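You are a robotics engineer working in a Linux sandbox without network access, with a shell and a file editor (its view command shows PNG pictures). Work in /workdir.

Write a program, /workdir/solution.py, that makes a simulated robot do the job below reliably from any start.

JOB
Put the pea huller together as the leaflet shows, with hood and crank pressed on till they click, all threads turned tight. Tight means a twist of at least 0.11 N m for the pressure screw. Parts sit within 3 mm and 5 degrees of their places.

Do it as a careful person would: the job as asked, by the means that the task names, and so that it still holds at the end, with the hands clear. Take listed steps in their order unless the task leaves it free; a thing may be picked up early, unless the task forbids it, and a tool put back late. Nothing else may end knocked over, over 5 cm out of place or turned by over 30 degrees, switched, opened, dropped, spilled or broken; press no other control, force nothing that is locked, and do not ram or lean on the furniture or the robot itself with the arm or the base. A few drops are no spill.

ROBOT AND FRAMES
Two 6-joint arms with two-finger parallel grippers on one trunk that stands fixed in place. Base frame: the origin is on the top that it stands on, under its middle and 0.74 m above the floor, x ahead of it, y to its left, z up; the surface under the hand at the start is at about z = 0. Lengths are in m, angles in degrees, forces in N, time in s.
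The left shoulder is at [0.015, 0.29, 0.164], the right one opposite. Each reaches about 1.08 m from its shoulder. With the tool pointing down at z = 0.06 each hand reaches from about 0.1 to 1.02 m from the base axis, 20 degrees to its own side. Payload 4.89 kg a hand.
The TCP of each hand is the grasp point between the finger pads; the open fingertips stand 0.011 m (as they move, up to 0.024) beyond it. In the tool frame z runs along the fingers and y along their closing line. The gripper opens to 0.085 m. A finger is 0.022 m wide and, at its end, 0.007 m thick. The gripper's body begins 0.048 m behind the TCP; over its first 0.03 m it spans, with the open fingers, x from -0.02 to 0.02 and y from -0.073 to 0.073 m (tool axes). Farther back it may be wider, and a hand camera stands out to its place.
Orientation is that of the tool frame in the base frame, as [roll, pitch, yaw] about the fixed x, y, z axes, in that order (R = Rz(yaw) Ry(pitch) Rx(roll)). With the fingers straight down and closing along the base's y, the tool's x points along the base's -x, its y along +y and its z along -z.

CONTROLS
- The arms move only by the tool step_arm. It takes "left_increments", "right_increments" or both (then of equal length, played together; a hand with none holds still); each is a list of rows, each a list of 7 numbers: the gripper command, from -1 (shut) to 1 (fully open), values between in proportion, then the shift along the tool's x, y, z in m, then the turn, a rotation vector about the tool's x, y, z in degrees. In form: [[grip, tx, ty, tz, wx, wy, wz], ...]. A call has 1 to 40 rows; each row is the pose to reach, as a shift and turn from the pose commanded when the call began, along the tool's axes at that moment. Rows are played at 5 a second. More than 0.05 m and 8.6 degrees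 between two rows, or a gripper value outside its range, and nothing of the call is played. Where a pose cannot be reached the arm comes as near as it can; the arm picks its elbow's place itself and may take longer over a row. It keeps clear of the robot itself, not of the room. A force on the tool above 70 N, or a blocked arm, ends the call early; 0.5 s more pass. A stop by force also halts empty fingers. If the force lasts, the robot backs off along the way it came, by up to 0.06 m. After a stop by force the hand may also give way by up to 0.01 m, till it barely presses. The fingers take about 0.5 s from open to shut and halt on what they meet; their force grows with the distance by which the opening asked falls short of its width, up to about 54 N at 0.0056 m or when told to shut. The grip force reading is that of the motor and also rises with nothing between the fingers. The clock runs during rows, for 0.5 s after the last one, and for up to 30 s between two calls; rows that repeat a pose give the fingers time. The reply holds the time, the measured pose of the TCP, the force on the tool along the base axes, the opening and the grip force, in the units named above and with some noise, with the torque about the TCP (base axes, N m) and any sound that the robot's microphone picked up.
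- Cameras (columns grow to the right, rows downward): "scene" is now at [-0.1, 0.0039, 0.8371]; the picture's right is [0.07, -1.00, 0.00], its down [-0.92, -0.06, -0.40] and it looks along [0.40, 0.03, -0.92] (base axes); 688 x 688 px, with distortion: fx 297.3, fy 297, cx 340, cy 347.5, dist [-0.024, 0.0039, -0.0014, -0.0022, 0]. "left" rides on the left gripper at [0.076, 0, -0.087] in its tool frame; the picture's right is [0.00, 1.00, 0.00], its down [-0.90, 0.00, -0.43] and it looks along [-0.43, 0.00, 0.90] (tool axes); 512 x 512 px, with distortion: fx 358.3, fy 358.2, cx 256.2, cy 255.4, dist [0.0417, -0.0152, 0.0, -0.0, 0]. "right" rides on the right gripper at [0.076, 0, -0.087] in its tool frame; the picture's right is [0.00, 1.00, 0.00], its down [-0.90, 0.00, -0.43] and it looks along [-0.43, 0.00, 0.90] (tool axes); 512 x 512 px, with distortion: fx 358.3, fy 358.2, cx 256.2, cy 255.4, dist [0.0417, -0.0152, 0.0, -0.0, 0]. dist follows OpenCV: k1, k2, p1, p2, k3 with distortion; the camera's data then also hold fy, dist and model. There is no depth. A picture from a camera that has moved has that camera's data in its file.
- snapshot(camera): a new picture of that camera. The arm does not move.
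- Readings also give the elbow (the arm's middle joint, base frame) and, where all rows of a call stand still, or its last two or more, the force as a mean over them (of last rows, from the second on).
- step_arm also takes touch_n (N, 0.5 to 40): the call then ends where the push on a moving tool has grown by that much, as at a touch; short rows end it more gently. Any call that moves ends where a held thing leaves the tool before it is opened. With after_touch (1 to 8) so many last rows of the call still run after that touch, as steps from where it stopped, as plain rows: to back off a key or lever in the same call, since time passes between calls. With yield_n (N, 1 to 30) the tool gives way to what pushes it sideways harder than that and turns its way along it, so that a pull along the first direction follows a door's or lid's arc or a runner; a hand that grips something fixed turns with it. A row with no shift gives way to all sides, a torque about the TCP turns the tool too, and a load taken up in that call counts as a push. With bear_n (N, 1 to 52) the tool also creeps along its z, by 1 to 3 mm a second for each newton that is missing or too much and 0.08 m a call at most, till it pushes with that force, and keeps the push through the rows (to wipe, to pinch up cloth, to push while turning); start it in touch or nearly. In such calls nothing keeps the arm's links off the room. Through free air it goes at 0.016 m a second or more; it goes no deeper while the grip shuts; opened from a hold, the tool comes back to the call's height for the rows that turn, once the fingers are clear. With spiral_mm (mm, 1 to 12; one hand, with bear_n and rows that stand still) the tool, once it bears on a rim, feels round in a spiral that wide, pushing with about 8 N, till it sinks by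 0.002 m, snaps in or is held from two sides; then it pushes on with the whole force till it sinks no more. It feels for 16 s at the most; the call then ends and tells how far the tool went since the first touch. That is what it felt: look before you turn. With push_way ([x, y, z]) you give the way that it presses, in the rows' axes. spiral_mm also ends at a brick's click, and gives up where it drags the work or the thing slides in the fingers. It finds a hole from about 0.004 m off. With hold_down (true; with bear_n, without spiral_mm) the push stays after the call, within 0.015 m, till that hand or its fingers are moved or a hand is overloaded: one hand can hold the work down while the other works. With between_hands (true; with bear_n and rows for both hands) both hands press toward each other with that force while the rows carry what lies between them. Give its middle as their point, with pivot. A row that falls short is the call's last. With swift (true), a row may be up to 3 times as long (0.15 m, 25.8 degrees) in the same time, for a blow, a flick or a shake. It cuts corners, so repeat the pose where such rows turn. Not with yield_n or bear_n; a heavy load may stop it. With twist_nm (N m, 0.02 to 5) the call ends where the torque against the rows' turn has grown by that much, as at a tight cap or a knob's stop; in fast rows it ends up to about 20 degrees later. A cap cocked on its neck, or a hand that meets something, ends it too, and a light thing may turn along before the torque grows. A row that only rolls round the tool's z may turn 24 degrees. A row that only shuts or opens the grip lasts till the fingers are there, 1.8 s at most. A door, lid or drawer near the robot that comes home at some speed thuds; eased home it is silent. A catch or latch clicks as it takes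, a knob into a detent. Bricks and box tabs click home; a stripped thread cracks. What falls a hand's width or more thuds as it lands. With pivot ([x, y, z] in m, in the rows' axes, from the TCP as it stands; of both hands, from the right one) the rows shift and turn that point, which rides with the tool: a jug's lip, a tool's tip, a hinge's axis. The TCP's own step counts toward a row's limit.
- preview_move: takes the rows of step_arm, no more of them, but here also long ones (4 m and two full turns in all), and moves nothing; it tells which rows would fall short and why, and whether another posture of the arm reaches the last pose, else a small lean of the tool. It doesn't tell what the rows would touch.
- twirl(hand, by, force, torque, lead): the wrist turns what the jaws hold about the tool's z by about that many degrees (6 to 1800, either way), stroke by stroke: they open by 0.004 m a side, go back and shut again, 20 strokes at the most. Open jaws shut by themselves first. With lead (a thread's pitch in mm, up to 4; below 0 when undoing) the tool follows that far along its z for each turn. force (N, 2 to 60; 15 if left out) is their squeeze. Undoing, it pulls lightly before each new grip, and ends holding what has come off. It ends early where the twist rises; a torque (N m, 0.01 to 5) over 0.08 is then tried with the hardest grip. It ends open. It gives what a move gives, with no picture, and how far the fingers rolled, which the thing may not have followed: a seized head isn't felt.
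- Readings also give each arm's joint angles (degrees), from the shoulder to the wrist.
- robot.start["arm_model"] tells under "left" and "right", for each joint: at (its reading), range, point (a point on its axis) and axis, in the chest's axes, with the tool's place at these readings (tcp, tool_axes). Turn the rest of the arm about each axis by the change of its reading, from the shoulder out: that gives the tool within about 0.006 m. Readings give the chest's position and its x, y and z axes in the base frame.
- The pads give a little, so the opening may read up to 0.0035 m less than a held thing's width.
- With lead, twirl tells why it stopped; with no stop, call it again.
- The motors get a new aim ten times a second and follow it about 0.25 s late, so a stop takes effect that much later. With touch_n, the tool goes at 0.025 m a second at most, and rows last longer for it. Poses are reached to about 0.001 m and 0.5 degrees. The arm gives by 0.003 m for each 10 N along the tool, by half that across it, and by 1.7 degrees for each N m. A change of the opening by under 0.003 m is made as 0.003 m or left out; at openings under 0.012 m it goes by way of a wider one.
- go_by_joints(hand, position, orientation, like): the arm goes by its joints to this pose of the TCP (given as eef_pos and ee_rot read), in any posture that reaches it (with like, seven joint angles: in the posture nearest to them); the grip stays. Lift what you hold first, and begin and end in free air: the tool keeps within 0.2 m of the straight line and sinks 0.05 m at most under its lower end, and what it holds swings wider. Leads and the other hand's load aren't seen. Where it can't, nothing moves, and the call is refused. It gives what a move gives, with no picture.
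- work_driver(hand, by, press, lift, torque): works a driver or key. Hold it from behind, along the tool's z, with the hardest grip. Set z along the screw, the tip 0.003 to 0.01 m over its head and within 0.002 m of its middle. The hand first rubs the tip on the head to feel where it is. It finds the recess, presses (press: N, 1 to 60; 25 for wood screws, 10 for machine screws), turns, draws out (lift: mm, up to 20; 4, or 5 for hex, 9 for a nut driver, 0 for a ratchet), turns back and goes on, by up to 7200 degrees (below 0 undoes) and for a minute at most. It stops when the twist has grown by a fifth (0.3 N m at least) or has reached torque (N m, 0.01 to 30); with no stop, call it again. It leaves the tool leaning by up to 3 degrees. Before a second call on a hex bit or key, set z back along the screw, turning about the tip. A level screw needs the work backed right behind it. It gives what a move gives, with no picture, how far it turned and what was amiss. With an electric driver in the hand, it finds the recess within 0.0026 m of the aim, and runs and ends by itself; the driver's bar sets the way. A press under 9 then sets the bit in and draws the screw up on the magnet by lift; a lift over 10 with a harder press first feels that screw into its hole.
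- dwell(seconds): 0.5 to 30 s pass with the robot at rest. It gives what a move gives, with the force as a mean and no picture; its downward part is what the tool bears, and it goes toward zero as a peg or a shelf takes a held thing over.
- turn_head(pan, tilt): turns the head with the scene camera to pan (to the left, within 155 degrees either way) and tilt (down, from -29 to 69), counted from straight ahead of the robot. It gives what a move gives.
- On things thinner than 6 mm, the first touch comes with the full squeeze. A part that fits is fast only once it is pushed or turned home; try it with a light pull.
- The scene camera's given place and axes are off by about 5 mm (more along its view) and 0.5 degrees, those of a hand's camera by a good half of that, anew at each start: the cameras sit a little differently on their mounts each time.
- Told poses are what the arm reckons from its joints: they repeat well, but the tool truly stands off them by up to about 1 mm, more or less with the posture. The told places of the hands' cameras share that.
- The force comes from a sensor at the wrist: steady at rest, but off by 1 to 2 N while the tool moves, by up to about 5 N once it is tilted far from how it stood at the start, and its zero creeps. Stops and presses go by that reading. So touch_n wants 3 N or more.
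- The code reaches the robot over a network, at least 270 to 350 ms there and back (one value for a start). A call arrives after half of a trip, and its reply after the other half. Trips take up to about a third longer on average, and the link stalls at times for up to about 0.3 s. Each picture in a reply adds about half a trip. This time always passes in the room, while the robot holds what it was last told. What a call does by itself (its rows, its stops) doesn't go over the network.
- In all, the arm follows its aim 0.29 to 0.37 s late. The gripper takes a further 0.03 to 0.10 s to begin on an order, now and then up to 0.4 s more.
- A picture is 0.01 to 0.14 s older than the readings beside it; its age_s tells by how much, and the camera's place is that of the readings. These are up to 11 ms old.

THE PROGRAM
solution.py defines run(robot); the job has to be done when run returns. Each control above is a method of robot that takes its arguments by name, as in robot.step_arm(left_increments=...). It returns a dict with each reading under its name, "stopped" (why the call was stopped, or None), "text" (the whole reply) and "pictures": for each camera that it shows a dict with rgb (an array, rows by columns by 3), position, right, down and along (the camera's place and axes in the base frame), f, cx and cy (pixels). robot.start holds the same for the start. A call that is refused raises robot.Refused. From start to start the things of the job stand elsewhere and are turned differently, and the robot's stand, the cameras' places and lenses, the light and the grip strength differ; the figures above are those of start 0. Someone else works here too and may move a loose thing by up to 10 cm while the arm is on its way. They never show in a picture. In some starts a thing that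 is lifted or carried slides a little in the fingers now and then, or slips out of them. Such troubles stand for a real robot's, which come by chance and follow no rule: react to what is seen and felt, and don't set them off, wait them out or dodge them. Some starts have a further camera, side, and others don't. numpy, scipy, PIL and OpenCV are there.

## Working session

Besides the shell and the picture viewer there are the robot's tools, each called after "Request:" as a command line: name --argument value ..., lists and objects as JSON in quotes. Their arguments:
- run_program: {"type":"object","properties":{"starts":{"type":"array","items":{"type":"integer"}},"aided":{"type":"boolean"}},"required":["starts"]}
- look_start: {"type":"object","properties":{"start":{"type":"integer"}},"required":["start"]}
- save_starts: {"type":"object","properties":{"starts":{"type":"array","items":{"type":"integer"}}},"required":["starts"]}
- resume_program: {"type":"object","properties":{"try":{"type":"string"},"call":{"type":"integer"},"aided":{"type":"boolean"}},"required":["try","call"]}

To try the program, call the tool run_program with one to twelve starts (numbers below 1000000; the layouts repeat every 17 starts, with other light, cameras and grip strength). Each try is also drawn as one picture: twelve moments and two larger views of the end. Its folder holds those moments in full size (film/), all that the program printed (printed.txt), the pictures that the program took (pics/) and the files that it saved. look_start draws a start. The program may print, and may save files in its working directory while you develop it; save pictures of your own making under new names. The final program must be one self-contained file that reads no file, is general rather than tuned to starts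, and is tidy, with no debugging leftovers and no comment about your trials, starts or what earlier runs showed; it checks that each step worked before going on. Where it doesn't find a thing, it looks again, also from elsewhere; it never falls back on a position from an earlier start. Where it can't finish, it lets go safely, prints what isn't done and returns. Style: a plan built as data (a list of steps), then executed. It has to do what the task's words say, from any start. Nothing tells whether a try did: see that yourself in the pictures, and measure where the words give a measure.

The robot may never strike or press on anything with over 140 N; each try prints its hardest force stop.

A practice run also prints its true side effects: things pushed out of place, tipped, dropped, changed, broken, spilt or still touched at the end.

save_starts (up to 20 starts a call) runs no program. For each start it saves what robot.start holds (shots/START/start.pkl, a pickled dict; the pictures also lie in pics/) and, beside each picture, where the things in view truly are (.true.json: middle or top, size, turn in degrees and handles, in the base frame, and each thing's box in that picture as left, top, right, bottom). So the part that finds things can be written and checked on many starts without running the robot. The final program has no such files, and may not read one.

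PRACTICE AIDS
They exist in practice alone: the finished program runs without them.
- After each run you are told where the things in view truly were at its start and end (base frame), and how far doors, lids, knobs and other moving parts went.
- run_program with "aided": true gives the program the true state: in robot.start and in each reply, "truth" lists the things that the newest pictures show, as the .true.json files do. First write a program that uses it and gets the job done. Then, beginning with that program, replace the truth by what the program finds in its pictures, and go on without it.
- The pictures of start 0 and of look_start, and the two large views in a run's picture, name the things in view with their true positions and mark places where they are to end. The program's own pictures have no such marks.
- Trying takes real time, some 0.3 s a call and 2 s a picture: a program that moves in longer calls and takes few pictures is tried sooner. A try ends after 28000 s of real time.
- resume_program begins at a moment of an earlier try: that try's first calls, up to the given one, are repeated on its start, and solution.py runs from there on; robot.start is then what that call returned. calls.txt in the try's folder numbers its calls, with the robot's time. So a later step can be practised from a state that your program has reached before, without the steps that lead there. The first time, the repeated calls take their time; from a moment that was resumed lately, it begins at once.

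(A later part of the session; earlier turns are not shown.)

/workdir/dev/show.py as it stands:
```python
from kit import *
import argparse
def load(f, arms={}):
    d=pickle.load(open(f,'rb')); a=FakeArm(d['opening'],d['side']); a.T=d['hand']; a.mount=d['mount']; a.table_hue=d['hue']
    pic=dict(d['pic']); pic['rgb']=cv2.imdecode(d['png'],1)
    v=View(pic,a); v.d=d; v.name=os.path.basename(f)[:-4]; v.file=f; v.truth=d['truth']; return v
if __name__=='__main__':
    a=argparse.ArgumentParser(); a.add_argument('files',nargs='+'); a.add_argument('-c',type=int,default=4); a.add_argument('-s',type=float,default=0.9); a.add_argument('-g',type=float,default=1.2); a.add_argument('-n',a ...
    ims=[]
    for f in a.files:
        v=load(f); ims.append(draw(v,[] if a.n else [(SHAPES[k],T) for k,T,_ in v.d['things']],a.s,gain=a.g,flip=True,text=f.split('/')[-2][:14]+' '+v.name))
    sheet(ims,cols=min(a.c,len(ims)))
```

View /workdir/runs/023_start0/film.png

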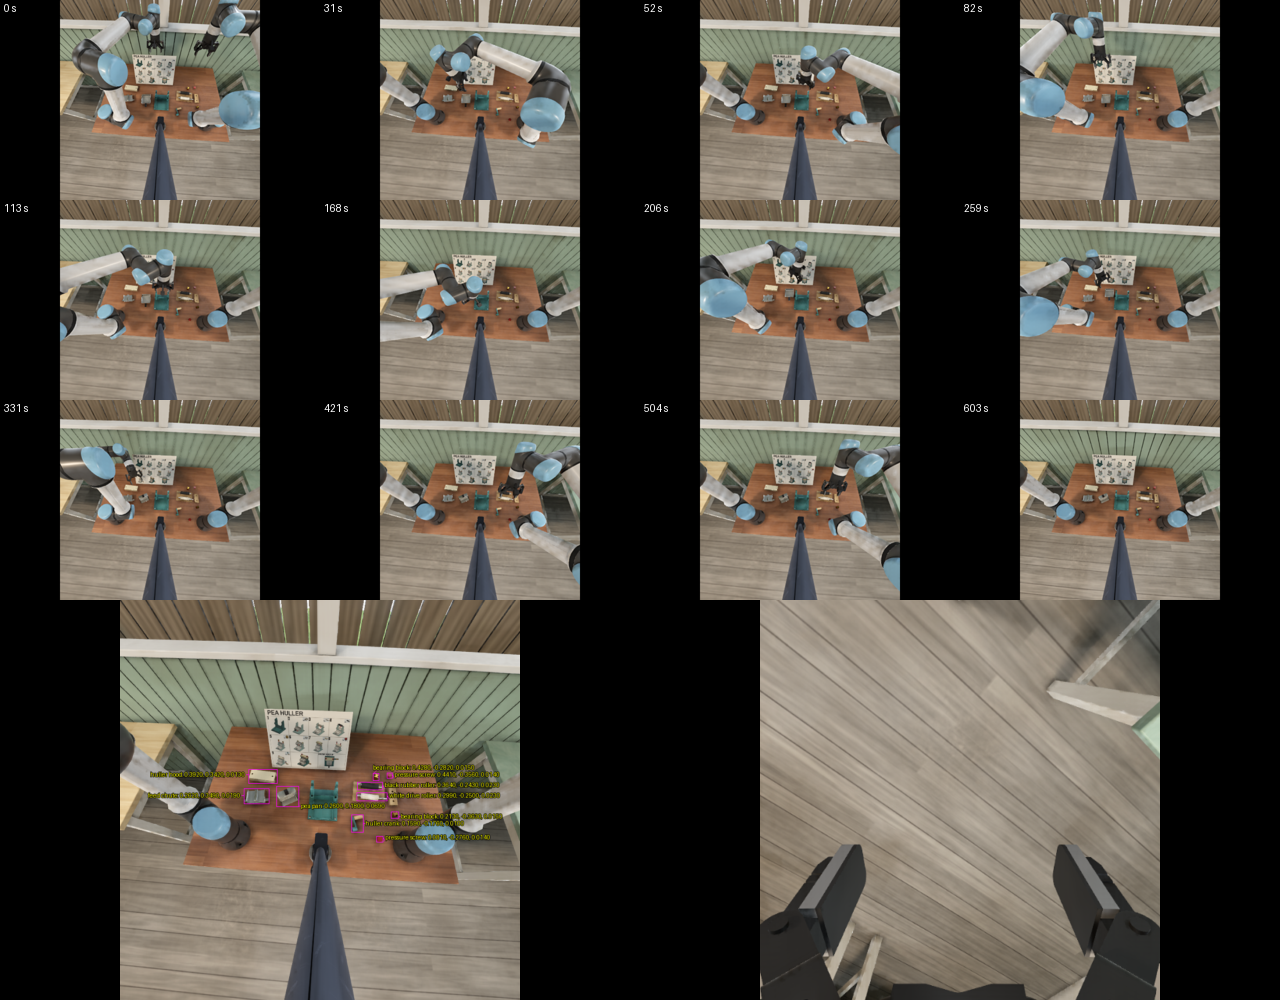

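```bash
cd /workdir && grep -n "" runs/023_start0/log.txt | sed -n '/choose_pan/,$p' | grep -v "preview" | cut -c1-210 | head -130
```

```text
91:>> choose_pan real 341 cpu 94
94:  CHOICE left w 17.2 cost 0.0 spread 18 tilts [0. 0.] to [222.2  -0.5   8.   -0.    0.   -0.1]
95:>> pick_pan real 356 cpu 94
96:[77] 155s l n16  [194.5 156.3 150.5] [-179.9   -0.2 -175.9] F[-0.4  0.  -0.2] w85.1/0
97:  VIEW v023_pick_pan
98:  fit pan [265.2 161.3   0.   -0.    0.    4. ] moved [ 0.   0.4  0.  -0.  -0.   0.1] mis 0.5 agree 0.85
99:  BEST pan [265.2 161.3   0.   -0.    0.    4. ] a0.85 c0.60 s0.17 d-0.10 | next [280.6 162.3  -0.   -0.    0.    3.9] a0.61 c0.73 s0.20 d0.00
100:[79] 159s l n3  [194.  156.7  85.8] [-180.     0.2 -175.9] F[-0.4 -0.1  0.4] w45.1/0
101:  VIEW v024_pick_pan
102:  fit pan [264.3 161.4   0.   -0.    0.    3.4] moved [-0.9  0.2 -0.   0.   0.  -0.5] mis 1.3 agree 0.28
103:The pan: it does not lie where it was seen. Looking again.
104:>> back_off real 363 cpu 95
105:[81] 161s l n3  [193.9 156.7  85.8] [-180.     0.2 -175.9] F[-0.4  0.2  0.5] w56.3/0
106:[82] 163s l n4  [193.9 156.2 115.8] [-180.     0.2 -175.9] F[ 0.1  0.  -0.7] w56.3/0
107:[83] 164s l n2  [194.4 156.  194.5] [-179.9    0.3 -175.9] F[-0.3  0.2 -0.8] w56.3/0
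108:>> seek_pan real 366 cpu 95
110:[85] 168s l n9  [177.5  89.5 234.5] [ 179.8   15.  -135.3] F[ 0.1  1.3 -1.4] w85.1/0
111:  VIEW v025_seek_pan
113:[88] 173s l n20  [289.1 185.4 234.3] [180.   15.1  93.3] F[-0.7 -1.2  0.1] w85.1/0
114:[89] 176s l n8  [316.6 229.6 234.3] [-179.8   15.1   44.8] F[-0.3 -0.6  0.1] w85.1/0
115:  VIEW v026_seek_pan
116:  fit pan [219.5   1.4  12.   -0.5  -3.8   0.6] moved [-2.8  1.8  4.  -0.4 -3.8  0.7] mis 7.5 agree 0.44
117:  BEST pan [337.9 136.2  35.5 180.   -0.    4.1] a0.67 c0.56 s0.31 d0.00 | next [336.4 133.1  35.5 180.   -0.    4.1] a0.64 c0.57 s0.31 d0.00
119:[92] 187s l n20  [274.6 139.3 196.5] [179.8  15.2 173.2] F[ 0.   0.5 -0.3] w85.1/0
120:[93] 188s l n2  [271.4 134.4 162. ] [179.9  15.  180. ] F[ 0.   0.  -0.2] w85.1/0
121:  VIEW v027_seek_pan
123:[96] 194s l n20  [349.3 166.4 194.6] [-179.8   15.3   52. ] F[-0.7 -0.4  0.1] w85.1/0
124:[97] 195s l n2  [353.5 168.8 161.4] [-179.9   15.2   45.2] F[-0.3 -0.7  0.1] w85.1/0
125:  VIEW v028_seek_pan
127:[100] 201s l n20  [367.5 125.7 203.2] [179.9  14.9 176.5] F[ 0.1  0.8 -1.1] w85.1/0
128:[101] 206s l n20  [377.3  75.8 211.3] [-179.6   15.   -45.1] F[ 0.2  0.9 -1. ] w85.1/0
129:[102] 207s l n1  [377.3  76.1 211.2] [-179.9   14.6  -44.8] F[-0.1  0.5 -0.9] w85.1/0
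130:  VIEW v029_seek_pan
131:  fit pan [221.    2.4   8.4   4.3  -2.3  -0.6] moved [-1.2  2.8  0.4  4.2 -2.3 -0.4] mis 5.4 agree 0.39
132:  BEST pan [336.6 134.1  35.5 180.   -0.    4.3] a0.73 c0.64 s0.51 d0.00 | next [336.6 136.2  37.5 176.8   0.4   4.5] aloft a0.75 c0.65 s0.52 d0.10
133:>> choose_pan real 407 cpu 107
134:>> choose_pan real 407 cpu 107
137:  CHOICE left w 17.2 cost 4.0 spread 18 tilts [45. 45.] to [ 275.4  171.1   50.1 -150.    90.     0. ]
138:>> pick_pan real 411 cpu 108
139:[106] 220s l n20  [186.5 118.3 196.4] [-179.9   43.3 -169.3] F[ 0.6  0.6 -0.9] w85.1/0
140:[107] 222s l n4  [178.9 122.9 105.1] [-179.8   44.9 -175.5] F[ 0.4  0.8 -0.5] w85.1/0
141:  VIEW v030_pick_pan
142:  fit pan [336.8 134.1  35.5 180.   -0.    3.8] moved [ 0.2 -0.  -0.   0.   0.   0.5] mis 0.8 agree 0.75
143:[109] 224s l n3  [224.4 126.9  59.2] [ 179.7   44.8 -176.4] F[-0.1  0.5 -1.1] w45.1/0
144:  VIEW v031_pick_pan
145:  fit pan [337.1 129.3  35.5 180.   -0.   -1.1] moved [ 0.   4.9 -0.   0.   0.   4.9] mis 8.1 agree 0.76
146:The pan: it does not lie where it was seen. Looking again.
147:>> back_off real 418 cpu 108
148:[111] 226s l n3  [224.2 126.9  59.2] [ 179.7   44.9 -176.4] F[-0.1  0.5 -1.5] w56.3/0
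149:[112] 228s l n4  [203.7 125.4  80.1] [ 179.8   45.  -176.3] F[ 0.1  0.7 -1.9] w56.3/0
150:[113] 230s l n3  [202.8 125.8 194.7] [ 179.9   45.  -176.3] F[ 0.4  0.8 -2.1] w56.3/0
151:>> seek_pan real 421 cpu 108
153:[115] 233s l n7  [219.1 133.2 234.6] [-179.9   15.2  179.9] F[-0.1  0.  -1.2] w85.1/0
154:  VIEW v032_seek_pan
156:[118] 238s l n20  [379.8 196.8 234.4] [179.9  15.1  51.8] F[-0.7 -0.2 -0.1] w85.1/0
157:[119] 240s l n2  [388.  202.3 234.7] [179.8  15.   44.9] F[-0.8 -0.6 -0.1] w85.1/0
158:  VIEW v033_seek_pan
159:  fit pan [218.2   4.4  17.9  -0.4  -3.4   0.3] moved [-4.   4.9  9.9 -0.4 -3.4  0.4] mis 13.1 agree 0.60
160:  BEST pan [336.2 136.2  37.6 176.8   0.6   4.4] aloft a0.81 c0.61 s0.32 d0.10 | next [336.7 134.7   0.   -0.   -0.    4.2] a0.83 c0.48 s0.27 d0.00
162:[122] 250s l n20  [275.6 136.3 196.8] [-180.    14.9  173.2] F[ 0.3  0.6 -0.8] w85.1/0
163:[123] 252s l n2  [269.6 134.  163.8] [-180.    14.8  179.9] F[ 0.5  0.4 -0.5] w85.1/0
164:  VIEW v034_seek_pan
166:[126] 257s l n20  [347.5 165.3 195.2] [179.8  14.9  51.8] F[-0.5 -0.5 -0.3] w85.1/0
167:[127] 259s l n2  [351.8 167.8 163.9] [-179.9   15.1   45.1] F[-0.2  0.2  0.1] w85.1/0
168:  VIEW v035_seek_pan
170:[130] 264s l n20  [365.6 124.1 204. ] [-179.9   14.8  176.4] F[-0.4  0.7 -0.6] w85.1/0
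171:[131] 270s l n20  [376.   75.1 213.3] [-179.7   15.2  -44.9] F[-0.4  0.8 -0.7] w85.1/0
172:[132] 271s l n1  [376.2  75.3 213.2] [180.   14.8 -45. ] F[-0.4  0.8 -0.7] w85.1/0
173:  VIEW v036_seek_pan
174:  fit pan [221.3   2.1   8.2   3.8   0.3  -0.3] moved [-0.9  2.6  0.2  3.8  0.3 -0.2] mis 3.5 agree 0.34
175:  BEST pan [336.7 134.1  35.5 180.   -0.    4.2] a0.70 c0.63 s0.51 d0.00 | next [ 336.7  134.2   35.5  180.    -0.  -175.8] a0.68 c0.58 s0.47 d0.00
176:>> choose_pan real 459 cpu 120
177:>> choose_pan real 459 cpu 120
181:  CHOICE left w 17.2 cost 4.0 spread 18 tilts [45. 45.] to [244.6 171.1  50.1 -30.   90.    0. ]
182:>> pick_pan real 464 cpu 120
183:[137] 284s l n20  [287.1  82.6 206. ] [ 179.8   -9.8 -173.1] F[ 0.8  0.  -0.5] w85.1/0
184:[138] 289s l n20  [204.3 109.2 197.3] [179.8 -36.1  51.7] F[ 0.7  1.8 -1.6] w85.1/0
185:[139] 292s l n10  [178.6 122.9 105.2] [-179.9  -44.8    4.3] F[ 0.2  0.8 -0.9] w85.1/0
186:  VIEW v037_pick_pan
187:  fit pan [338.3 134.6  35.5 180.   -0.    4.2] moved [ 1.7 -0.4 -0.   0.   0.   0.1] mis 1.8 agree 0.70
188:[141] 294s l n3  [226.  126.3  58.8] [-179.9  -45.     3.9] F[-0.5  0.8 -1.1] w45.1/0
189:  VIEW v038_pick_pan
190:  fit pan [338.4 134.7  35.5 180.   -0.    4.4] moved [ 0.  -0.  -0.   0.   0.  -0.3] mis 0.3 agree 0.75
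191:[143] 296s l n2  [230.9 126.4  53.6] [-179.9  -45.1    4.4] F[ 0.   0.4 -1.2] w35.3/0
192:[144] 298s l n8 {'touch_n': 8} [257.7 128.2  26.8] [-179.9  -45.1    4.4] F[-0.2  0.7 -1. ] w35.3/0
193:[145] 300s l n3  [257.6 128.2  26.9] [-179.9  -45.1    4.4] F[-0.1  0.8 -0.5] w17.9/54
194:>> sag_pan real 478 cpu 120
195:  VIEW v039_sag_pan
196:  fit pan [335.9 134.2  38.2 180.   -0.1   4.4] moved [-2.5  0.  -2.5 -0.  -0.   0. ] mis 2.6 agree 0.61
197:  SAG pan -3.54
198:[147] 303s l n4 {'touch_n': 15} [257.9 128.2  51.7] [-180.   -45.     4.4] F[-0.2  0.8 -3. ] w17.9/53
199:[148] 308s l n20  [256.4 147.1 301.7] [-179.8   -9.5   85.5] F[ 0.2  0.2 -1.8] w17.9/54
200:[149] 313s l n20  [252.2 175.5 301.2] [-179.9   45.2 -150.1] F[ 0.7  1.3 -2.6] w17.9/54
201:[150] 314s l n4  [251.9 176.  156.5] [-179.9   44.9 -150. ] F[ 0.2  1.4 -2.9] w17.9/54
202:>> lower_pan real 492 cpu 120
203:>> in_hand_pan real 492 cpu 120
204:>> sag_pan real 492 cpu 120
205:  VIEW v040_sag_pan
206:  fit pan [241.5 169.7  79.  -78.8  89.8 -48.9] moved [-3.6  0.  -3.6 -0.  -0.   0. ] mis 3.8 agree 0.61
207:  SAG pan -5.03
208:[152] 316s l n2  [251.7 175.8 155.9] [-179.9   44.9 -149.9] F[ 0.5  1.3 -2.7] w17.9/54
209:[153] 319s l n10 {'touch_n': 5} [252.1 175.2 129. ] [-179.9   44.9 -150. ] F[ 0.7  1.2 -0.9] w17.9/54 stopped in row 10 (left hand): TOUCH
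210:[154] 321s l n3  [252.1 175.2 128.9] [-179.9   44.9 -150. ] F[ 0.5  1.4 -1.2] w28.3/0
211:[155] 323s l n4  [224.4 159.3 160.9] [-179.9   44.9 -150. ] F[ 0.9  1.7 -2. ] w28.3/0
212:>> choose_pan real 499 cpu 120
213:>> choose_pan real 500 cpu 121
216:  CHOICE left w 17.2 cost 0.0 spread 18 tilts [60. 30.] to [276.2 189.3   0.    0.    0.   30. ]
217:>> pick_pan real 501 cpu 121
218:[158] 328s l n17  [360.8 237.9 179.8] [ 179.9  -60.  -149.9] F[-0.6 -0.7  1.1] w84.8/0
219:  VIEW v041_pick_pan
220:  fit pan [244.3 169.   48.  -90.   89.9 -56.3] moved [ 0.  -1.4 -1.2 -3.7 -0.   0. ] mis 4.1 agree 0.57
221:The pan: it does not lie where it was seen. Looking again.
222:>> back_off real 504 cpu 121
223:[160] 331s l n3  [360.6 237.8 179.8] [ 179.9  -59.9 -149.9] F[-0.5 -0.5  1.2] w84.8/0
224:[161] 332s l n3  [382.5 250.9 194.7] [ 179.9  -59.8 -149.8] F[-0.8 -0.9  0.2] w84.8/0
225:[162] 333s l n1  [383.1 251.1 194.6] [ 179.9  -59.9 -149.8] F[-0.6 -1.1  0.8] w84.8/0
226:>> seek_pan real 507 cpu 121
228:[164] 338s l n13  [190.1 110.3 284.6] [ 180.    14.7 -135. ] F[ 0.7  1.4 -1.4] w84.8/0
229:  VIEW v042_seek_pan
231:[167] 343s l n20  [301.5 204.5 284.3] [-180.    15.    93.3] F[-0.3 -0.5  0.2] w84.8/0
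232:[168] 346s l n8  [330.3 249.8 283.1] [179.9  15.2  45. ] F[-0.8 -0.4  0.1] w84.8/0
233:  VIEW v043_seek_pan
234:  fit pan [223.7   2.    9.2   0.8  -6.5   1. ] moved [ 1.4  2.5  1.2  0.8 -6.5  1.2] mis 9.0 agree 0.47
235:  BEST pan [244.4 170.4  50.1 -30.6  90.    0. ] a0.65 c0.28 s0.14 d0.00 | next [237.  164.9  94.8 152.3 -63.6  37.5] aloft a0.50 c0.28 s0.13 d0.10
237:[171] 356s l n20  [258.3 168.4 232. ] [179.8  15.  176.4] F[-0.1  0.6 -0.7] w84.8/0
238:[172] 359s l n8  [226.  145.6 213.1] [-180.    15.1 -134.9] F[ 0.2  0.8 -0.4] w84.8/0
239:  VIEW v044_seek_pan
241:[175] 365s l n20  [278.2 193.4 212.8] [-180.    15.    93.5] F[-1.  -0.2  0.3] w84.8/0
242:[176] 367s l n8  [293.4 213.5 212.3] [179.9  15.1  45. ] F[-0.7 -0.8  0.1] w84.8/0
243:  VIEW v045_seek_pan
```

```bash
cd /workdir/dev && python3 show.py ../runs/023_start0/v02[4-9]* ../runs/023_start0/v03[0-1]* ../runs/023_start0/v041* ../runs/023_start0/v04[4-6]* -n -c 4 -s 0.8; cd ..; grep -n "" runs/023_start0/log.txt | sed -n '243,$p' | grep "BEST\|The \|fit\|VIEW" | cut -c1-200 | head -40
```

```text
243:  VIEW v045_seek_pan
246:  VIEW v046_seek_pan
247:  fit pan [221.    3.2  11.3   2.   -2.2  -1. ] moved [-1.3  3.7  3.3  2.  -2.2 -0.9] mis 6.6 agree 0.43
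248:  BEST pan [244.4 170.5  50.1 -29.9  90.    0. ] a0.61 c0.19 s0.14 d0.00 | next [247.5 165.4  50.1 -29.9  90.    0. ] a0.51 c0.17 s0.12 d0.00
251:  VIEW v047_seek_pan
254:  VIEW v048_seek_pan
257:  VIEW v049_seek_pan
263:  VIEW v050_seek_pan
266:  VIEW v051_seek_pan
269:  VIEW v052_seek_pan
270:  fit pan [225.    2.5  -3.9   8.3  -5.8  -3.6] moved [  1.6   3.1 -11.9   8.1  -6.1  -3.4] mis 22.6 agree 0.54
271:  BEST pan [275.2 188.1  50.1 150.5  90.    0. ] a0.86 c0.35 s0.14 d0.00 | next [241.6 173.5  53.5  91.4  -0.9 119.6] aloft a0.73 c0.34 s0.15 d0.10
274:  VIEW v053_seek_pan
278:  VIEW v054_seek_pan
282:  VIEW v055_seek_pan
283:  fit pan [225.1   2.4   9.2  -0.3  -8.3   1.2] moved [ 1.6  3.   1.2 -0.2 -8.4  1. ] mis 11.7 agree 0.34
284:  BEST pan [246.  170.2  50.1 -30.2  90.    0. ] a0.58 c0.21 s0.15 d0.00 | next [244.9 172.6  50.1 -31.   90.    0. ] a0.43 c0.19 s0.13 d0.00
287:  VIEW v056_seek_pan
291:  VIEW v057_seek_pan
295:  VIEW v058_seek_pan
296:  fit pan [225.7   5.9   8.4   4.7  -9.7   0.3] moved [ 2.3  6.5  0.4  4.7 -9.6  0.5] mis 15.4 agree 0.34
297:  BEST pan [245.8 170.2  50.1 -30.1  90.    0. ] a0.61 c0.24 s0.17 d0.00 | next [248.  166.8  50.1 -29.9  90.    0. ] a0.49 c0.22 s0.15 d0.00
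300:  VIEW v059_seek_pan
303:  VIEW v060_seek_pan
307:  VIEW v061_seek_pan
311:  VIEW v062_seek_pan
315:  VIEW v063_seek_pan
323:  VIEW v064_seek_pan
326:  VIEW v065_seek_pan
330:  VIEW v066_seek_pan
333:  VIEW v067_seek_pan
337:  VIEW v068_seek_pan
338:  fit pan [222.6  -0.6   6.   -3.8  -1.1  -0.2] moved [ 0.3 -0.1 -2.  -3.8 -1.1 -0.1] mis 5.7 agree 0.57
339:  BEST pan [276.  187.5  50.1 150.4  90.    0. ] a0.90 c0.22 s0.14 d0.00 | next [272.9 193.   50.1 150.4  90.    0. ] a0.73 c0.21 s0.13 d0.00
342:  VIEW v069_seek_pan
346:  VIEW v070_seek_pan
349:  VIEW v071_seek_pan
350:  fit pan [218.9   5.8  10.    5.    0.8  -3.2] moved [-3.3  6.2  2.   5.   0.6 -3.1] mis 8.8 agree 0.39
351:  BEST pan [244.6 170.5  50.1 -29.9  90.    0. ] a0.60 c0.18 s0.13 d0.00 | next [246.5 167.3  50.1 -29.8  90.    0. ] a0.53 c0.16 s0.11 d0.00
```

View /workdir/tmp/a.jpg

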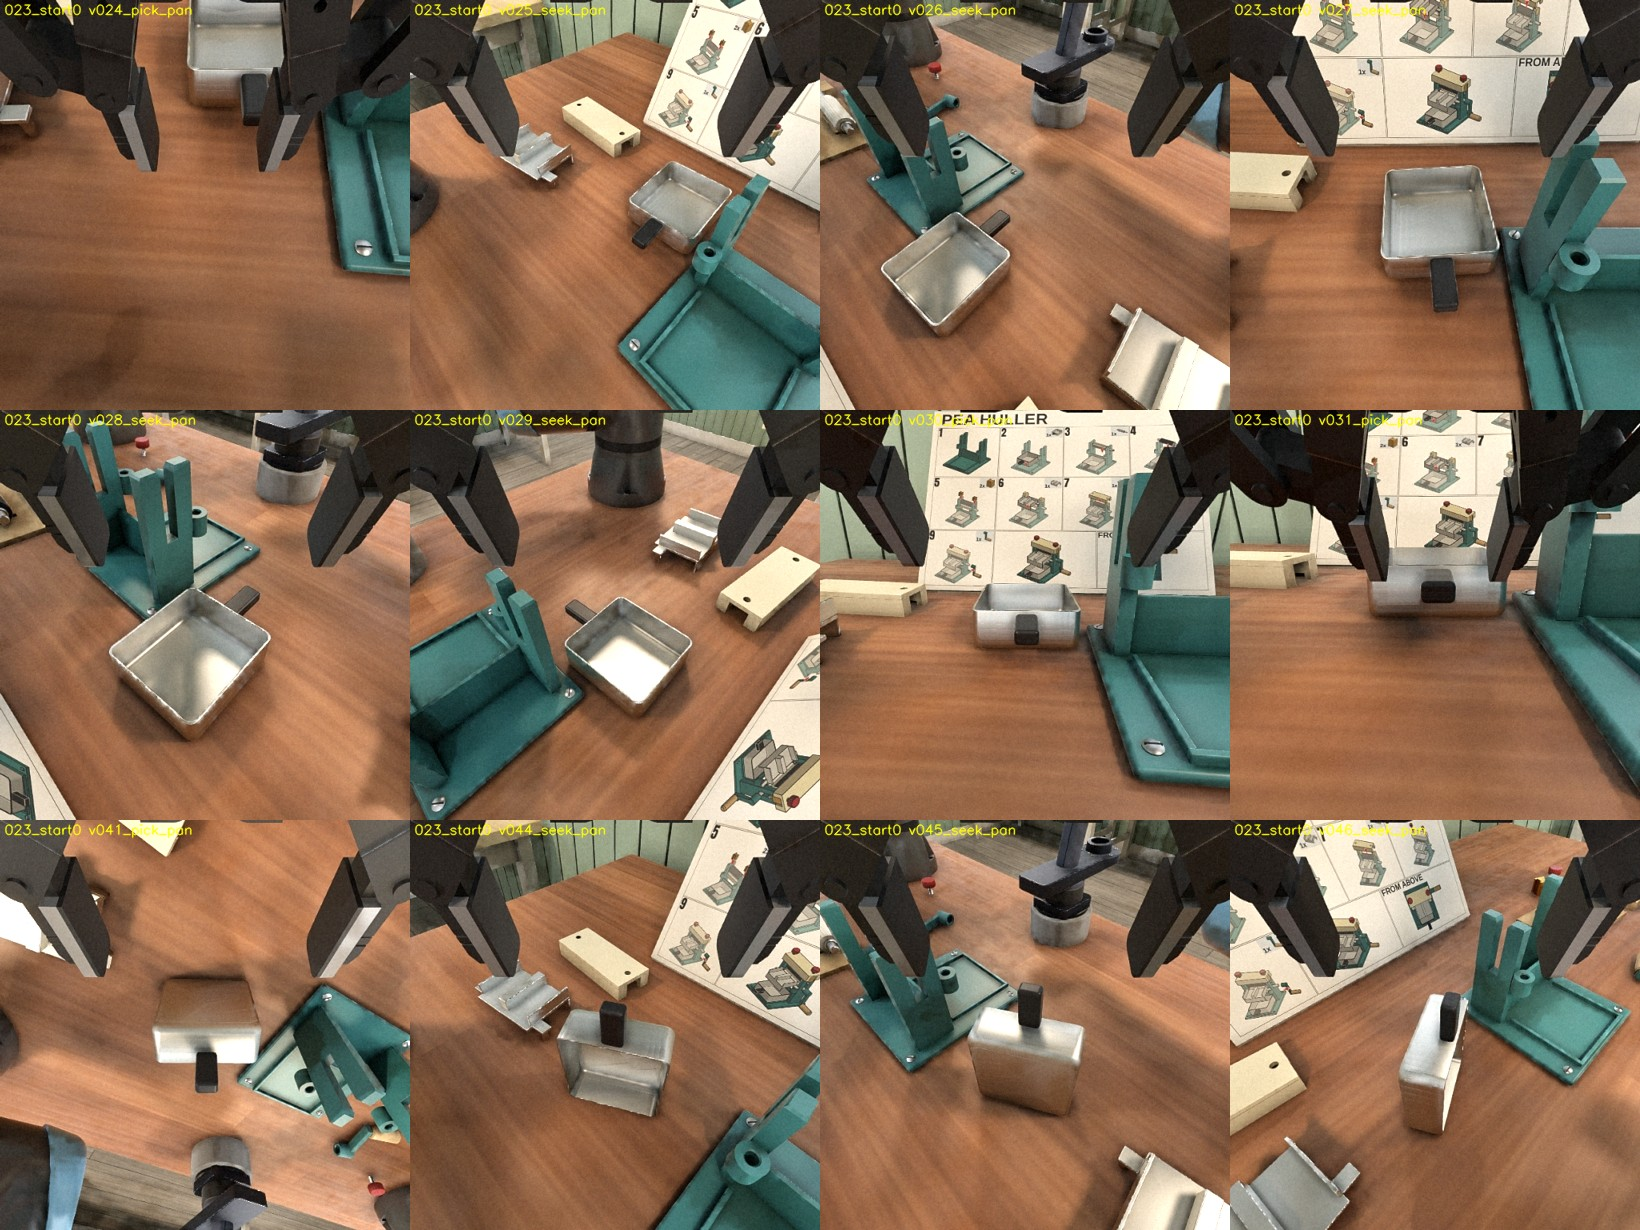

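```bash
cd /workdir && grep -n "" runs/023_start9/log.txt | sed -n '/choose_pan/,$p' | grep "BEST\|The \|CHOICE\|SAG\|VIEW.*\(pick\|sag\)\|stopped\|heard\|choose" | cut -c1-200 | head -90
```

```text
84:>> choose_pan real 324 cpu 87
87:  CHOICE left w 17.2 cost 0.0 spread 18 tilts [0. 0.] to [171.9 151.3   8.    0.    0.    0.1]
90:  VIEW v021_pick_pan
92:  BEST pan [ 276.1  324.8   -0.    -0.     0.  -176.7] a0.79 c0.89 s0.22 d-0.10 | next [276.1 324.4  -0.    0.    0.    3.8] a0.75 c0.88 s0.21 d0.00
94:  VIEW v022_pick_pan
101:  VIEW v023_sag_pan
103:  SAG pan -0.82
105:[80] 169s l n20  [204.  178.4 210.9] [179.8   0.   74.9] F[ 0.7  0.2 -0.1] w0.0/40 stopped in row 20 (left hand): the held thing left the tool
106:The pan: it slipped out of the fingers. Looking again.
120:  BEST pan [271.7 385.4  35.5 180.    0.  -47.1] a0.51 c0.52 s0.24 d0.00 | next [262.5 395.2  35.5 180.    0.  -46.9] a0.47 c0.57 s0.25 d0.00
136:  BEST pan [ 250.4  365.4   44.  -177.2   -9.3   42.8] aloft a0.69 c0.55 s0.43 d0.10 | next [248.6 367.2  44.5 177.6  -9.2  43.2] aloft a0.68 c0.55 s0.44 d0.10
137:>> choose_pan real 400 cpu 99
138:The pan: no grip reaches it. Looking again.
152:  BEST pan [ 244.7  368.8   35.5 -180.    -0.  -131.2] a0.50 c0.40 s0.22 d0.00 | next [ 248.7  374.4   35.5 -180.     0.    50.9] a0.45 c0.40 s0.22 d0.00
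167:  BEST pan [ 246.7  373.    35.5 -180.     0.  -129.1] a0.34 c0.55 s0.44 d0.00 | next [ 245.7  375.4    0.    -0.     0.  -143.9] a0.31 c0.51 s0.42 d0.00
182:  BEST pan [ 247.7  369.9   -0.    -0.     0.  -136.9] a0.34 c0.52 s0.43 d0.00 | next [ 249.3  366.7   -0.     0.     0.  -137.1] a0.38 c0.49 s0.41 d0.00
205:  BEST pan [ 247.   365.4   45.8 -178.3   13.3 -137.5] aloft a0.74 c0.52 s0.36 d0.10 | next [ 248.4  364.1   45.3  177.6   12.6 -137.6] aloft a0.68 c0.51 s0.34 d0.10
222:  BEST pan [ 251.2  367.2    0.    -0.    -0.  -137.1] a0.46 c0.49 s0.41 d0.00 | next [ 254.7  369.6    7.7    0.    10.  -137. ] aloft a0.53 c0.50 s0.41 d0.10
240:  BEST pan [ 248.5  364.7   44.8  178.1   11.3 -137.7] aloft a0.64 c0.58 s0.44 d0.10 | next [ 249.2  364.7   44.9 -176.6  -10.1   42.1] aloft a0.55 c0.54 s0.41 d0.10
241:>> choose_pan real 565 cpu 140
242:The pan: no grip reaches it. Looking again.
259:  BEST pan [ 249.9  366.9    0.     0.    -0.  -137.2] a0.56 c0.45 s0.24 d0.00 | next [ 255.1  364.7   24.3   24.1    9.3 -137. ] aloft a0.49 c0.53 s0.28 d0.10
276:  BEST pan [248.6 367.   44.6 177.6  -8.4  43.7] aloft a0.69 c0.54 s0.42 d0.10 | next [ 250.6  365.1   44.4 -177.7   -8.3   43.2] aloft a0.62 c0.52 s0.41 d0.10
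277:>> choose_pan real 613 cpu 153
284:  CHOICE right w 17.2 cost 4.0 spread 18 tilts [ 7. 15.] to [ 369.3 -416.2   35.5  180.     0.   -60. ]
289:  VIEW v054_pick_pan
293:  VIEW v055_pick_pan
296:The pan: it does not lie where it was seen. Looking again.
309:  BEST pan [ 252.5  361.7   21.    21.7   -9.  -140. ] aloft a0.35 c0.72 s0.38 d0.10 | next [ 252.1  361.7   19.5   11.6   -9.6 -138.5] aloft a0.41 c0.66 s0.35 d0.10
326:  BEST pan [ 250.1  367.2   45.2 -177.7    9.  -136.9] aloft a0.71 c0.60 s0.46 d0.10 | next [ 252.   365.8   43.8  177.5    8.7 -136.8] aloft a0.69 c0.59 s0.46 d0.10
327:>> choose_pan real 684 cpu 168
328:The pan: no grip reaches it. Looking again.
346:  BEST pan [ 248.3  366.8   46.2 -176.9    9.5 -136.3] aloft a0.82 c0.56 s0.29 d0.10 | next [249.  367.3  41.3 175.2  -1.5  42.5] aloft a0.68 c0.51 s0.25 d0.10
363:  BEST pan [ 249.4  367.1   -0.     0.     0.  -136.9] a0.43 c0.48 s0.39 d0.00 | next [ 244.3  373.1   -0.    -0.     0.  -138.9] a0.35 c0.51 s0.42 d0.00
379:  BEST pan [248.2 367.7  46.6 174.1  -9.4  44. ] aloft a0.48 c0.54 s0.43 d0.10 | next [ 250.3  367.     0.     0.     0.  -136.9] a0.43 c0.48 s0.40 d0.00
402:  BEST pan [ 247.2  365.4   46.1 -178.2   13.2 -137.4] aloft a0.74 c0.52 s0.36 d0.10 | next [248.6 367.2  46.1 177.9  -9.6  43.3] aloft a0.65 c0.47 s0.32 d0.10
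420:  BEST pan [ 251.9  367.5    0.    -0.    -0.  -137.3] a0.47 c0.53 s0.44 d0.00 | next [ 247.4  365.4   35.5 -180.    -0.   130.6] a0.41 c0.53 s0.43 d0.00
438:  BEST pan [ 247.9  366.4   46.  -177.2   10.9 -137.2] aloft a0.67 c0.61 s0.46 d0.10 | next [ 250.3  366.    44.3  178.2    9.6 -137.6] aloft a0.67 c0.61 s0.47 d0.10
439:>> choose_pan real 851 cpu 206
444:  CHOICE right w 17.2 cost 4.0 spread 18 tilts [11.2  0. ] to [ 343.8 -390.7   35.5  180.     0.   150. ]
449:  VIEW v081_pick_pan
453:  VIEW v082_pick_pan
460:  VIEW v083_sag_pan
462:  SAG pan 1.39
469:  VIEW v084_sag_pan
471:  SAG pan 4.11
474:[372] 820s r n10 {'touch_n': 5} [ 399.6 -422.9   29.9] [-180.    -0.3  149.9] F[0.4 0.1 0.9] w18.0/55 stopped in row 10 (right hand): TOUCH
475:[373] 822s r n1 {'touch_n': 5} [ 399.1 -422.4   29.8] [-180.    -0.1  149.9] F[ 0.1 -0.1 -0.2] w18.0/55 stopped in row 1 (right hand): TOUCH
478:>> choose_pan real 893 cpu 207
479:>> choose_pan real 893 cpu 207
482:  CHOICE right w 17.2 cost 4.0 spread 18 tilts [60.4 30. ] to [ 360.  -382.2   50.1   90.    90.     0. ]
485:  VIEW v085_pick_pan
487:  BEST pan [ 344.3 -390.7   35.5 -180.     0.   150.3] a0.79 c0.52 s0.13 d0.00 | next [ 347.2 -392.3   35.1 -180.    -0.4  150.2] a0.67 c0.52 s0.13 d-0.10
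488:The pan: it may lie another way round. Looking again.
491:[381] 836s r n4  [ 494.6 -485.4   86.9] [-179.8  -60.9  149.9] F[ 1.1  1.5 -1.1] w85.2/0 the right wrist leant on something, up to 65 N hardest press of base, trunk or arm so far: 64 N stops so fa
502:  BEST pan [ 344.9 -390.2   35.5 -180.    -0.   149.8] a0.74 c0.54 s0.30 d0.00 | next [ 345.  -390.1   35.5 -180.    -0.   -30.2] a0.64 c0.50 s0.28 d0.00
517:  BEST pan [ 345.8 -389.9   34.9 -178.1   -0.6  149.7] aloft a0.77 c0.59 s0.48 d0.10 | next [ 344.8 -391.8   34.4  178.5   -1.7  149. ] aloft a0.69 c0.60 s0.49 d0.10
518:>> choose_pan real 938 cpu 219
521:  CHOICE right w 17.2 cost 4.0 spread 18 tilts [2. 0.] to [ 343.8 -390.7   35.5  180.     0.   150. ]
525:  VIEW v091_pick_pan
529:  VIEW v092_pick_pan
536:  VIEW v093_sag_pan
538:  SAG pan -0.1
544:  VIEW v094_sag_pan
546:  SAG pan -0.07
548:[418] 918s r n10 {'touch_n': 5} [ 412.  -429.8   28.5] [179.9   0.1 150.1] F[ 0.3  0.2 -0.5] w18.0/54 hardest press of base, trunk or arm so far: 64 N stops so far: 1 stopped in row 10 (right hand
549:[419] 920s r n2 {'touch_n': 5} [ 411.7 -430.1   27.7] [-179.9    0.   150.1] F[-0.1  0.   0.6] w18.0/54 hardest press of base, trunk or arm so far: 64 N stops so far: 1 stopped in row 2 (right han
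550:[420] 921s r n1 {'touch_n': 5} [ 411.5 -429.6   27.4] [-179.4    0.3  149.9] F[0.2 0.4 2.1] w18.0/55 hardest press of base, trunk or arm so far: 64 N stops so far: 1 stopped in row 1 (right hand):
553:>> choose_pan real 968 cpu 220
554:>> choose_pan real 968 cpu 220
557:  CHOICE right w 17.2 cost 4.0 spread 18 tilts [45. 45.] to [ 360.  -382.2   50.1   90.    90.     0. ]
560:  VIEW v095_pick_pan
562:  BEST pan [ 346.2 -391.7   35.5  180.    -0.   149.9] a0.72 c0.60 s0.15 d0.00 | next [ 346.3 -391.6   35.5  180.    -0.   -29.6] a0.58 c0.59 s0.15 d0.00
564:  VIEW v096_pick_pan
570:  VIEW v097_sag_pan
572:  SAG pan -0.49
579:  VIEW v098_sag_pan
581:  SAG pan -0.16
583:[438] 955s r n10 {'touch_n': 5} [ 360.4 -390.5  132.6] [-179.9   44.9   90. ] F[-0.4 -1.9  1.4] w18.0/55 hardest press of base, trunk or arm so far: 64 N stops so far: 1 stopped in row 10 (right h
584:[439] 956s r n2 {'touch_n': 5} [ 360.4 -390.5  132.6] [-179.9   44.9   90. ] F[-0.5 -1.5  1.4] w18.0/55 hardest press of base, trunk or arm so far: 64 N stops so far: 1 stopped in row 2 (right han
587:>> choose_pan real 997 cpu 221
595:>> choose_pan real 999 cpu 221
598:  CHOICE right w 17.2 cost 0.0 spread 18 tilts [59.9 30. ] to [ 360.  -418.6    0.     0.     0.   -90. ]
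601:  VIEW v099_pick_pan
603:  BEST pan [ 359.7 -381.2   50.1   89.9   90.     0. ] a0.84 c0.71 s0.18 d0.00 | next [ 356.5 -381.2   50.1   89.9   90.     0. ] a0.63 c0.66 s0.17 d0.00
605:  VIEW v100_pick_pan
611:  VIEW v101_sag_pan
613:  SAG pan -0.0
620:  VIEW v102_sag_pan
622:  SAG pan -0.61
```

```bash
cd /workdir/dev && python3 show.py ../runs/023_start9/v02[4-8]* ../runs/023_start9/v05[45]* ../runs/023_start9/v08[25]* ../runs/023_start9/v10[2-6]* -n -c 4 -s 0.7; cd ..; sed -n '486,492p;622,700p' runs/023_start9/log.txt | grep -v preview | cut -c1-330 | sed 's/hardest press of base, trunk or arm so far: 64 N stops so far: 1//' | head -60
```

```text
  fit pan [ 347.2 -392.3   35.1 -180.    -0.4  150.2] moved [-3.7  0.  -0.   0.   0.  -0.3] mis 3.9 agree 0.67
  BEST pan [ 344.3 -390.7   35.5 -180.     0.   150.3] a0.79 c0.52 s0.13 d0.00 | next [ 347.2 -392.3   35.1 -180.    -0.4  150.2] a0.67 c0.52 s0.13 d-0.10
The pan: it may lie another way round. Looking again.
>> back_off real 897 cpu 208
[380] 834s r n3  [ 500.7 -481.3   77.5] [-179.9  -60.3  150. ] F[ 0.5  1.7 -0.6] w85.2/0
[381] 836s r n4  [ 494.6 -485.4   86.9] [-179.8  -60.9  149.9] F[ 1.1  1.5 -1.1] w85.2/0 the right wrist leant on something, up to 65 N  stopped in row 4 (right hand): the arm was blocked (hand on something outside)
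[382] 838s r n3  [ 494.8 -485.3  195.7] [-179.8  -60.7  149.9] F[ 1.   1.6 -1.1] w85.2/0 
  SAG pan -0.61
[463] 989s r n2  [ 359.4 -342.    63.1] [-179.9   30.2   89.9] F[-0.3 -1.3 -0.2] w18.0/54 
[464] 991s r n2  [ 360.3 -341.8   63.8] [-179.9   30.2   89.9] F[-0.6 -1.1 -0.7] w18.0/55 
[465] 994s r n10 {'touch_n': 5} [ 360.3 -342.1   39.3] [-179.8   30.2   89.9] F[-0.1 -1.2  1.2] w18.0/55  stopped in row 10 (right hand): TOUCH
[466] 995s r n2 {'touch_n': 5} [ 360.3 -342.    39.3] [-179.8   30.2   90. ] F[-0.9 -1.   2.4] w18.0/55  stopped in row 2 (right hand): TOUCH
[467] 997s r n3  [ 360.2 -342.    39.4] [179.8  29.6  89.8] F[-0.5 -1.4  0.9] w27.9/0 
[468] 999s r n5  [ 359.8 -319.8   79. ] [179.8  29.5  89.8] F[-0.6 -1.2  0.6] w27.9/0 
>> choose_pan real 1028 cpu 223
  CHOICE right w 17.2 cost 0.0 spread 18 tilts [0.3 0. ] to [172.8 150.5   8.   -0.    0.    0.1]
>> pick_pan real 1028 cpu 223
[471] 1003s r n10  [ 360.  -347.8  150.4] [-179.6    0.    90.2] F[ 0.5 -0.1  0.9] w85.2/0 
  VIEW v103_pick_pan
  fit pan [ 359.4 -419.9    0.9   -0.2   -0.3  -90.2] moved [ 1.  -0.6 -0.  -0.   0.  -0.1] mis 1.2 agree 0.83
  BEST pan [ 359.4 -419.9    0.9   -0.2   -0.3  -90.2] a0.83 c0.51 s0.12 d-0.10 | next [ 360.  -435.6   -0.     0.     0.   -90.2] a0.51 c0.79 s0.17 d0.00
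[473] 1006s r n3  [ 360.  -348.5   85.9] [179.9   0.3  89.7] F[ 0.5 -0.2  1. ] w45.3/0 
  VIEW v104_pick_pan
  fit pan [ 358.9 -419.3    0.9   -0.2   -0.3  -90.4] moved [-0.6 -0.5  0.  -0.   0.  -0.1] mis 0.8 agree 0.25
The pan: it does not lie where it was seen. Looking again.
>> back_off real 1034 cpu 224
[475] 1009s r n3  [ 359.9 -348.5   85.8] [179.8   0.3  89.7] F[ 0.7 -0.1  1.1] w56.1/0 
[476] 1011s r n4  [ 359.7 -348.4  115.4] [179.8   0.3  89.7] F[0.3 0.  0.4] w56.1/0 
[477] 1012s r n2  [ 360.  -349.   195.5] [179.7   0.3  89.7] F[0.1 0.4 0.6] w56.1/0 
>> seek_pan real 1037 cpu 224
[479] 1015s r n5  [ 359.4 -302.6  235.5] [179.8  14.7  90.1] F[ 0.2 -0.5  0.6] w85.2/0 
  VIEW v105_seek_pan
[482] 1021s r n20  [ 372.4 -448.2  235.3] [-180.    15.  -138.3] F[1.1 0.6 0.7] w85.2/0 
[483] 1023s r n8  [ 360.5 -500.   234.9] [-180.    15.1  -89.7] F[1.1 1.1 0.7] w85.2/0 
  VIEW v106_seek_pan
  fit pan [172.  147.7  14.1   1.7   1.8   3.9] moved [-0.8 -2.8  6.1  1.6  1.9  3.8] mis 9.5 agree 0.59
  BEST pan [ 300.8 -357.    35.5  180.    -0.   -89.6] a0.73 c0.64 s0.34 d0.00 | next [ 301.5 -355.6   36.7  178.8   -2.5  -89. ] aloft a0.79 c0.65 s0.33 d0.10
[486] 1034s r n20  [ 331.7 -338.9  205.7] [-179.9   15.1  138.4] F[ 0.6 -0.4  1.2] w85.2/0 
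[487] 1036s r n8  [ 300.2 -290.7  162. ] [-179.9   15.    90.1] F[ 0.  -0.7  0.8] w85.2/0 
  VIEW v107_seek_pan
[490] 1042s r n20  [ 304.9 -361.8  195.2] [-180.    14.9 -138.4] F[0.9 0.7 0.9] w85.2/0 
[491] 1045s r n8  [ 300.2 -386.   162. ] [179.8  15.3 -90.2] F[1.1 0.9 0.7] w85.2/0 
  VIEW v108_seek_pan
[494] 1051s r n20  [ 323.7 -342.5  194.9] [-180.    14.8  140.4] F[ 0.1 -0.4  1.1] w85.2/0 
[495] 1055s r n15  [ 334.8 -304.   161.7] [179.9  15.2  45. ] F[-0.1 -0.7  0.5] w85.2/0 
  VIEW v109_seek_pan
  fit pan [164.8 139.5   0.6 -10.3  -0.6  -2.4] moved [ -8.  -11.1  -7.4 -10.3  -0.4  -2.5] mis 15.8 agree 0.99
  BEST pan [ 302.3 -357.1   35.5 -180.     0.   -90.1] a0.63 c0.66 s0.53 d0.00 | next [ 301.4 -356.1   35.5  180.     0.   -88.6] a0.63 c0.67 s0.53 d0.00
>> choose_pan real 1072 cpu 234
>> choose_pan real 1072 cpu 234
  CHOICE right w 17.2 cost 4.0 spread 18 tilts [30. 60.] to [ 375.4 -408.9   50.1 -150.    90.     0. ]
>> pick_pan real 1075 cpu 234
[499] 1065s r n10  [ 302.1 -227.4  124.1] [-179.8   30.    90. ] F[-0.4 -1.2  1. ] w85.2/0 
  VIEW v110_pick_pan
  fit pan [ 302.5 -356.7   35.5 -180.    -0.   -90.1] moved [-0.4 -0.2 -0.   0.   0.   0. ] mis 0.4 agree 0.84
[501] 1067s r n3  [ 303.4 -258.6   68.4] [-179.8   29.9   90. ] F[-0.1 -1.3  1.2] w45.3/0 
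  VIEW v111_pick_pan
  fit pan [ 303.5 -355.6   35.5  180.    -0.   -90. ] moved [-1.1 -1.  -0.  -0.   0.  -0.2] mis 1.5 agree 0.79
[503] 1069s r n2  [ 303.7 -261.4   61.8] [-179.8   29.9   90. ] F[-0.6 -1.   1. ] w35.1/0 
[504] 1072s r n8 {'touch_n': 8} [ 303.6 -280.8   28.7] [-179.8   29.9   90. ] F[-0.4 -0.9  1.1] w35.1/0 
```

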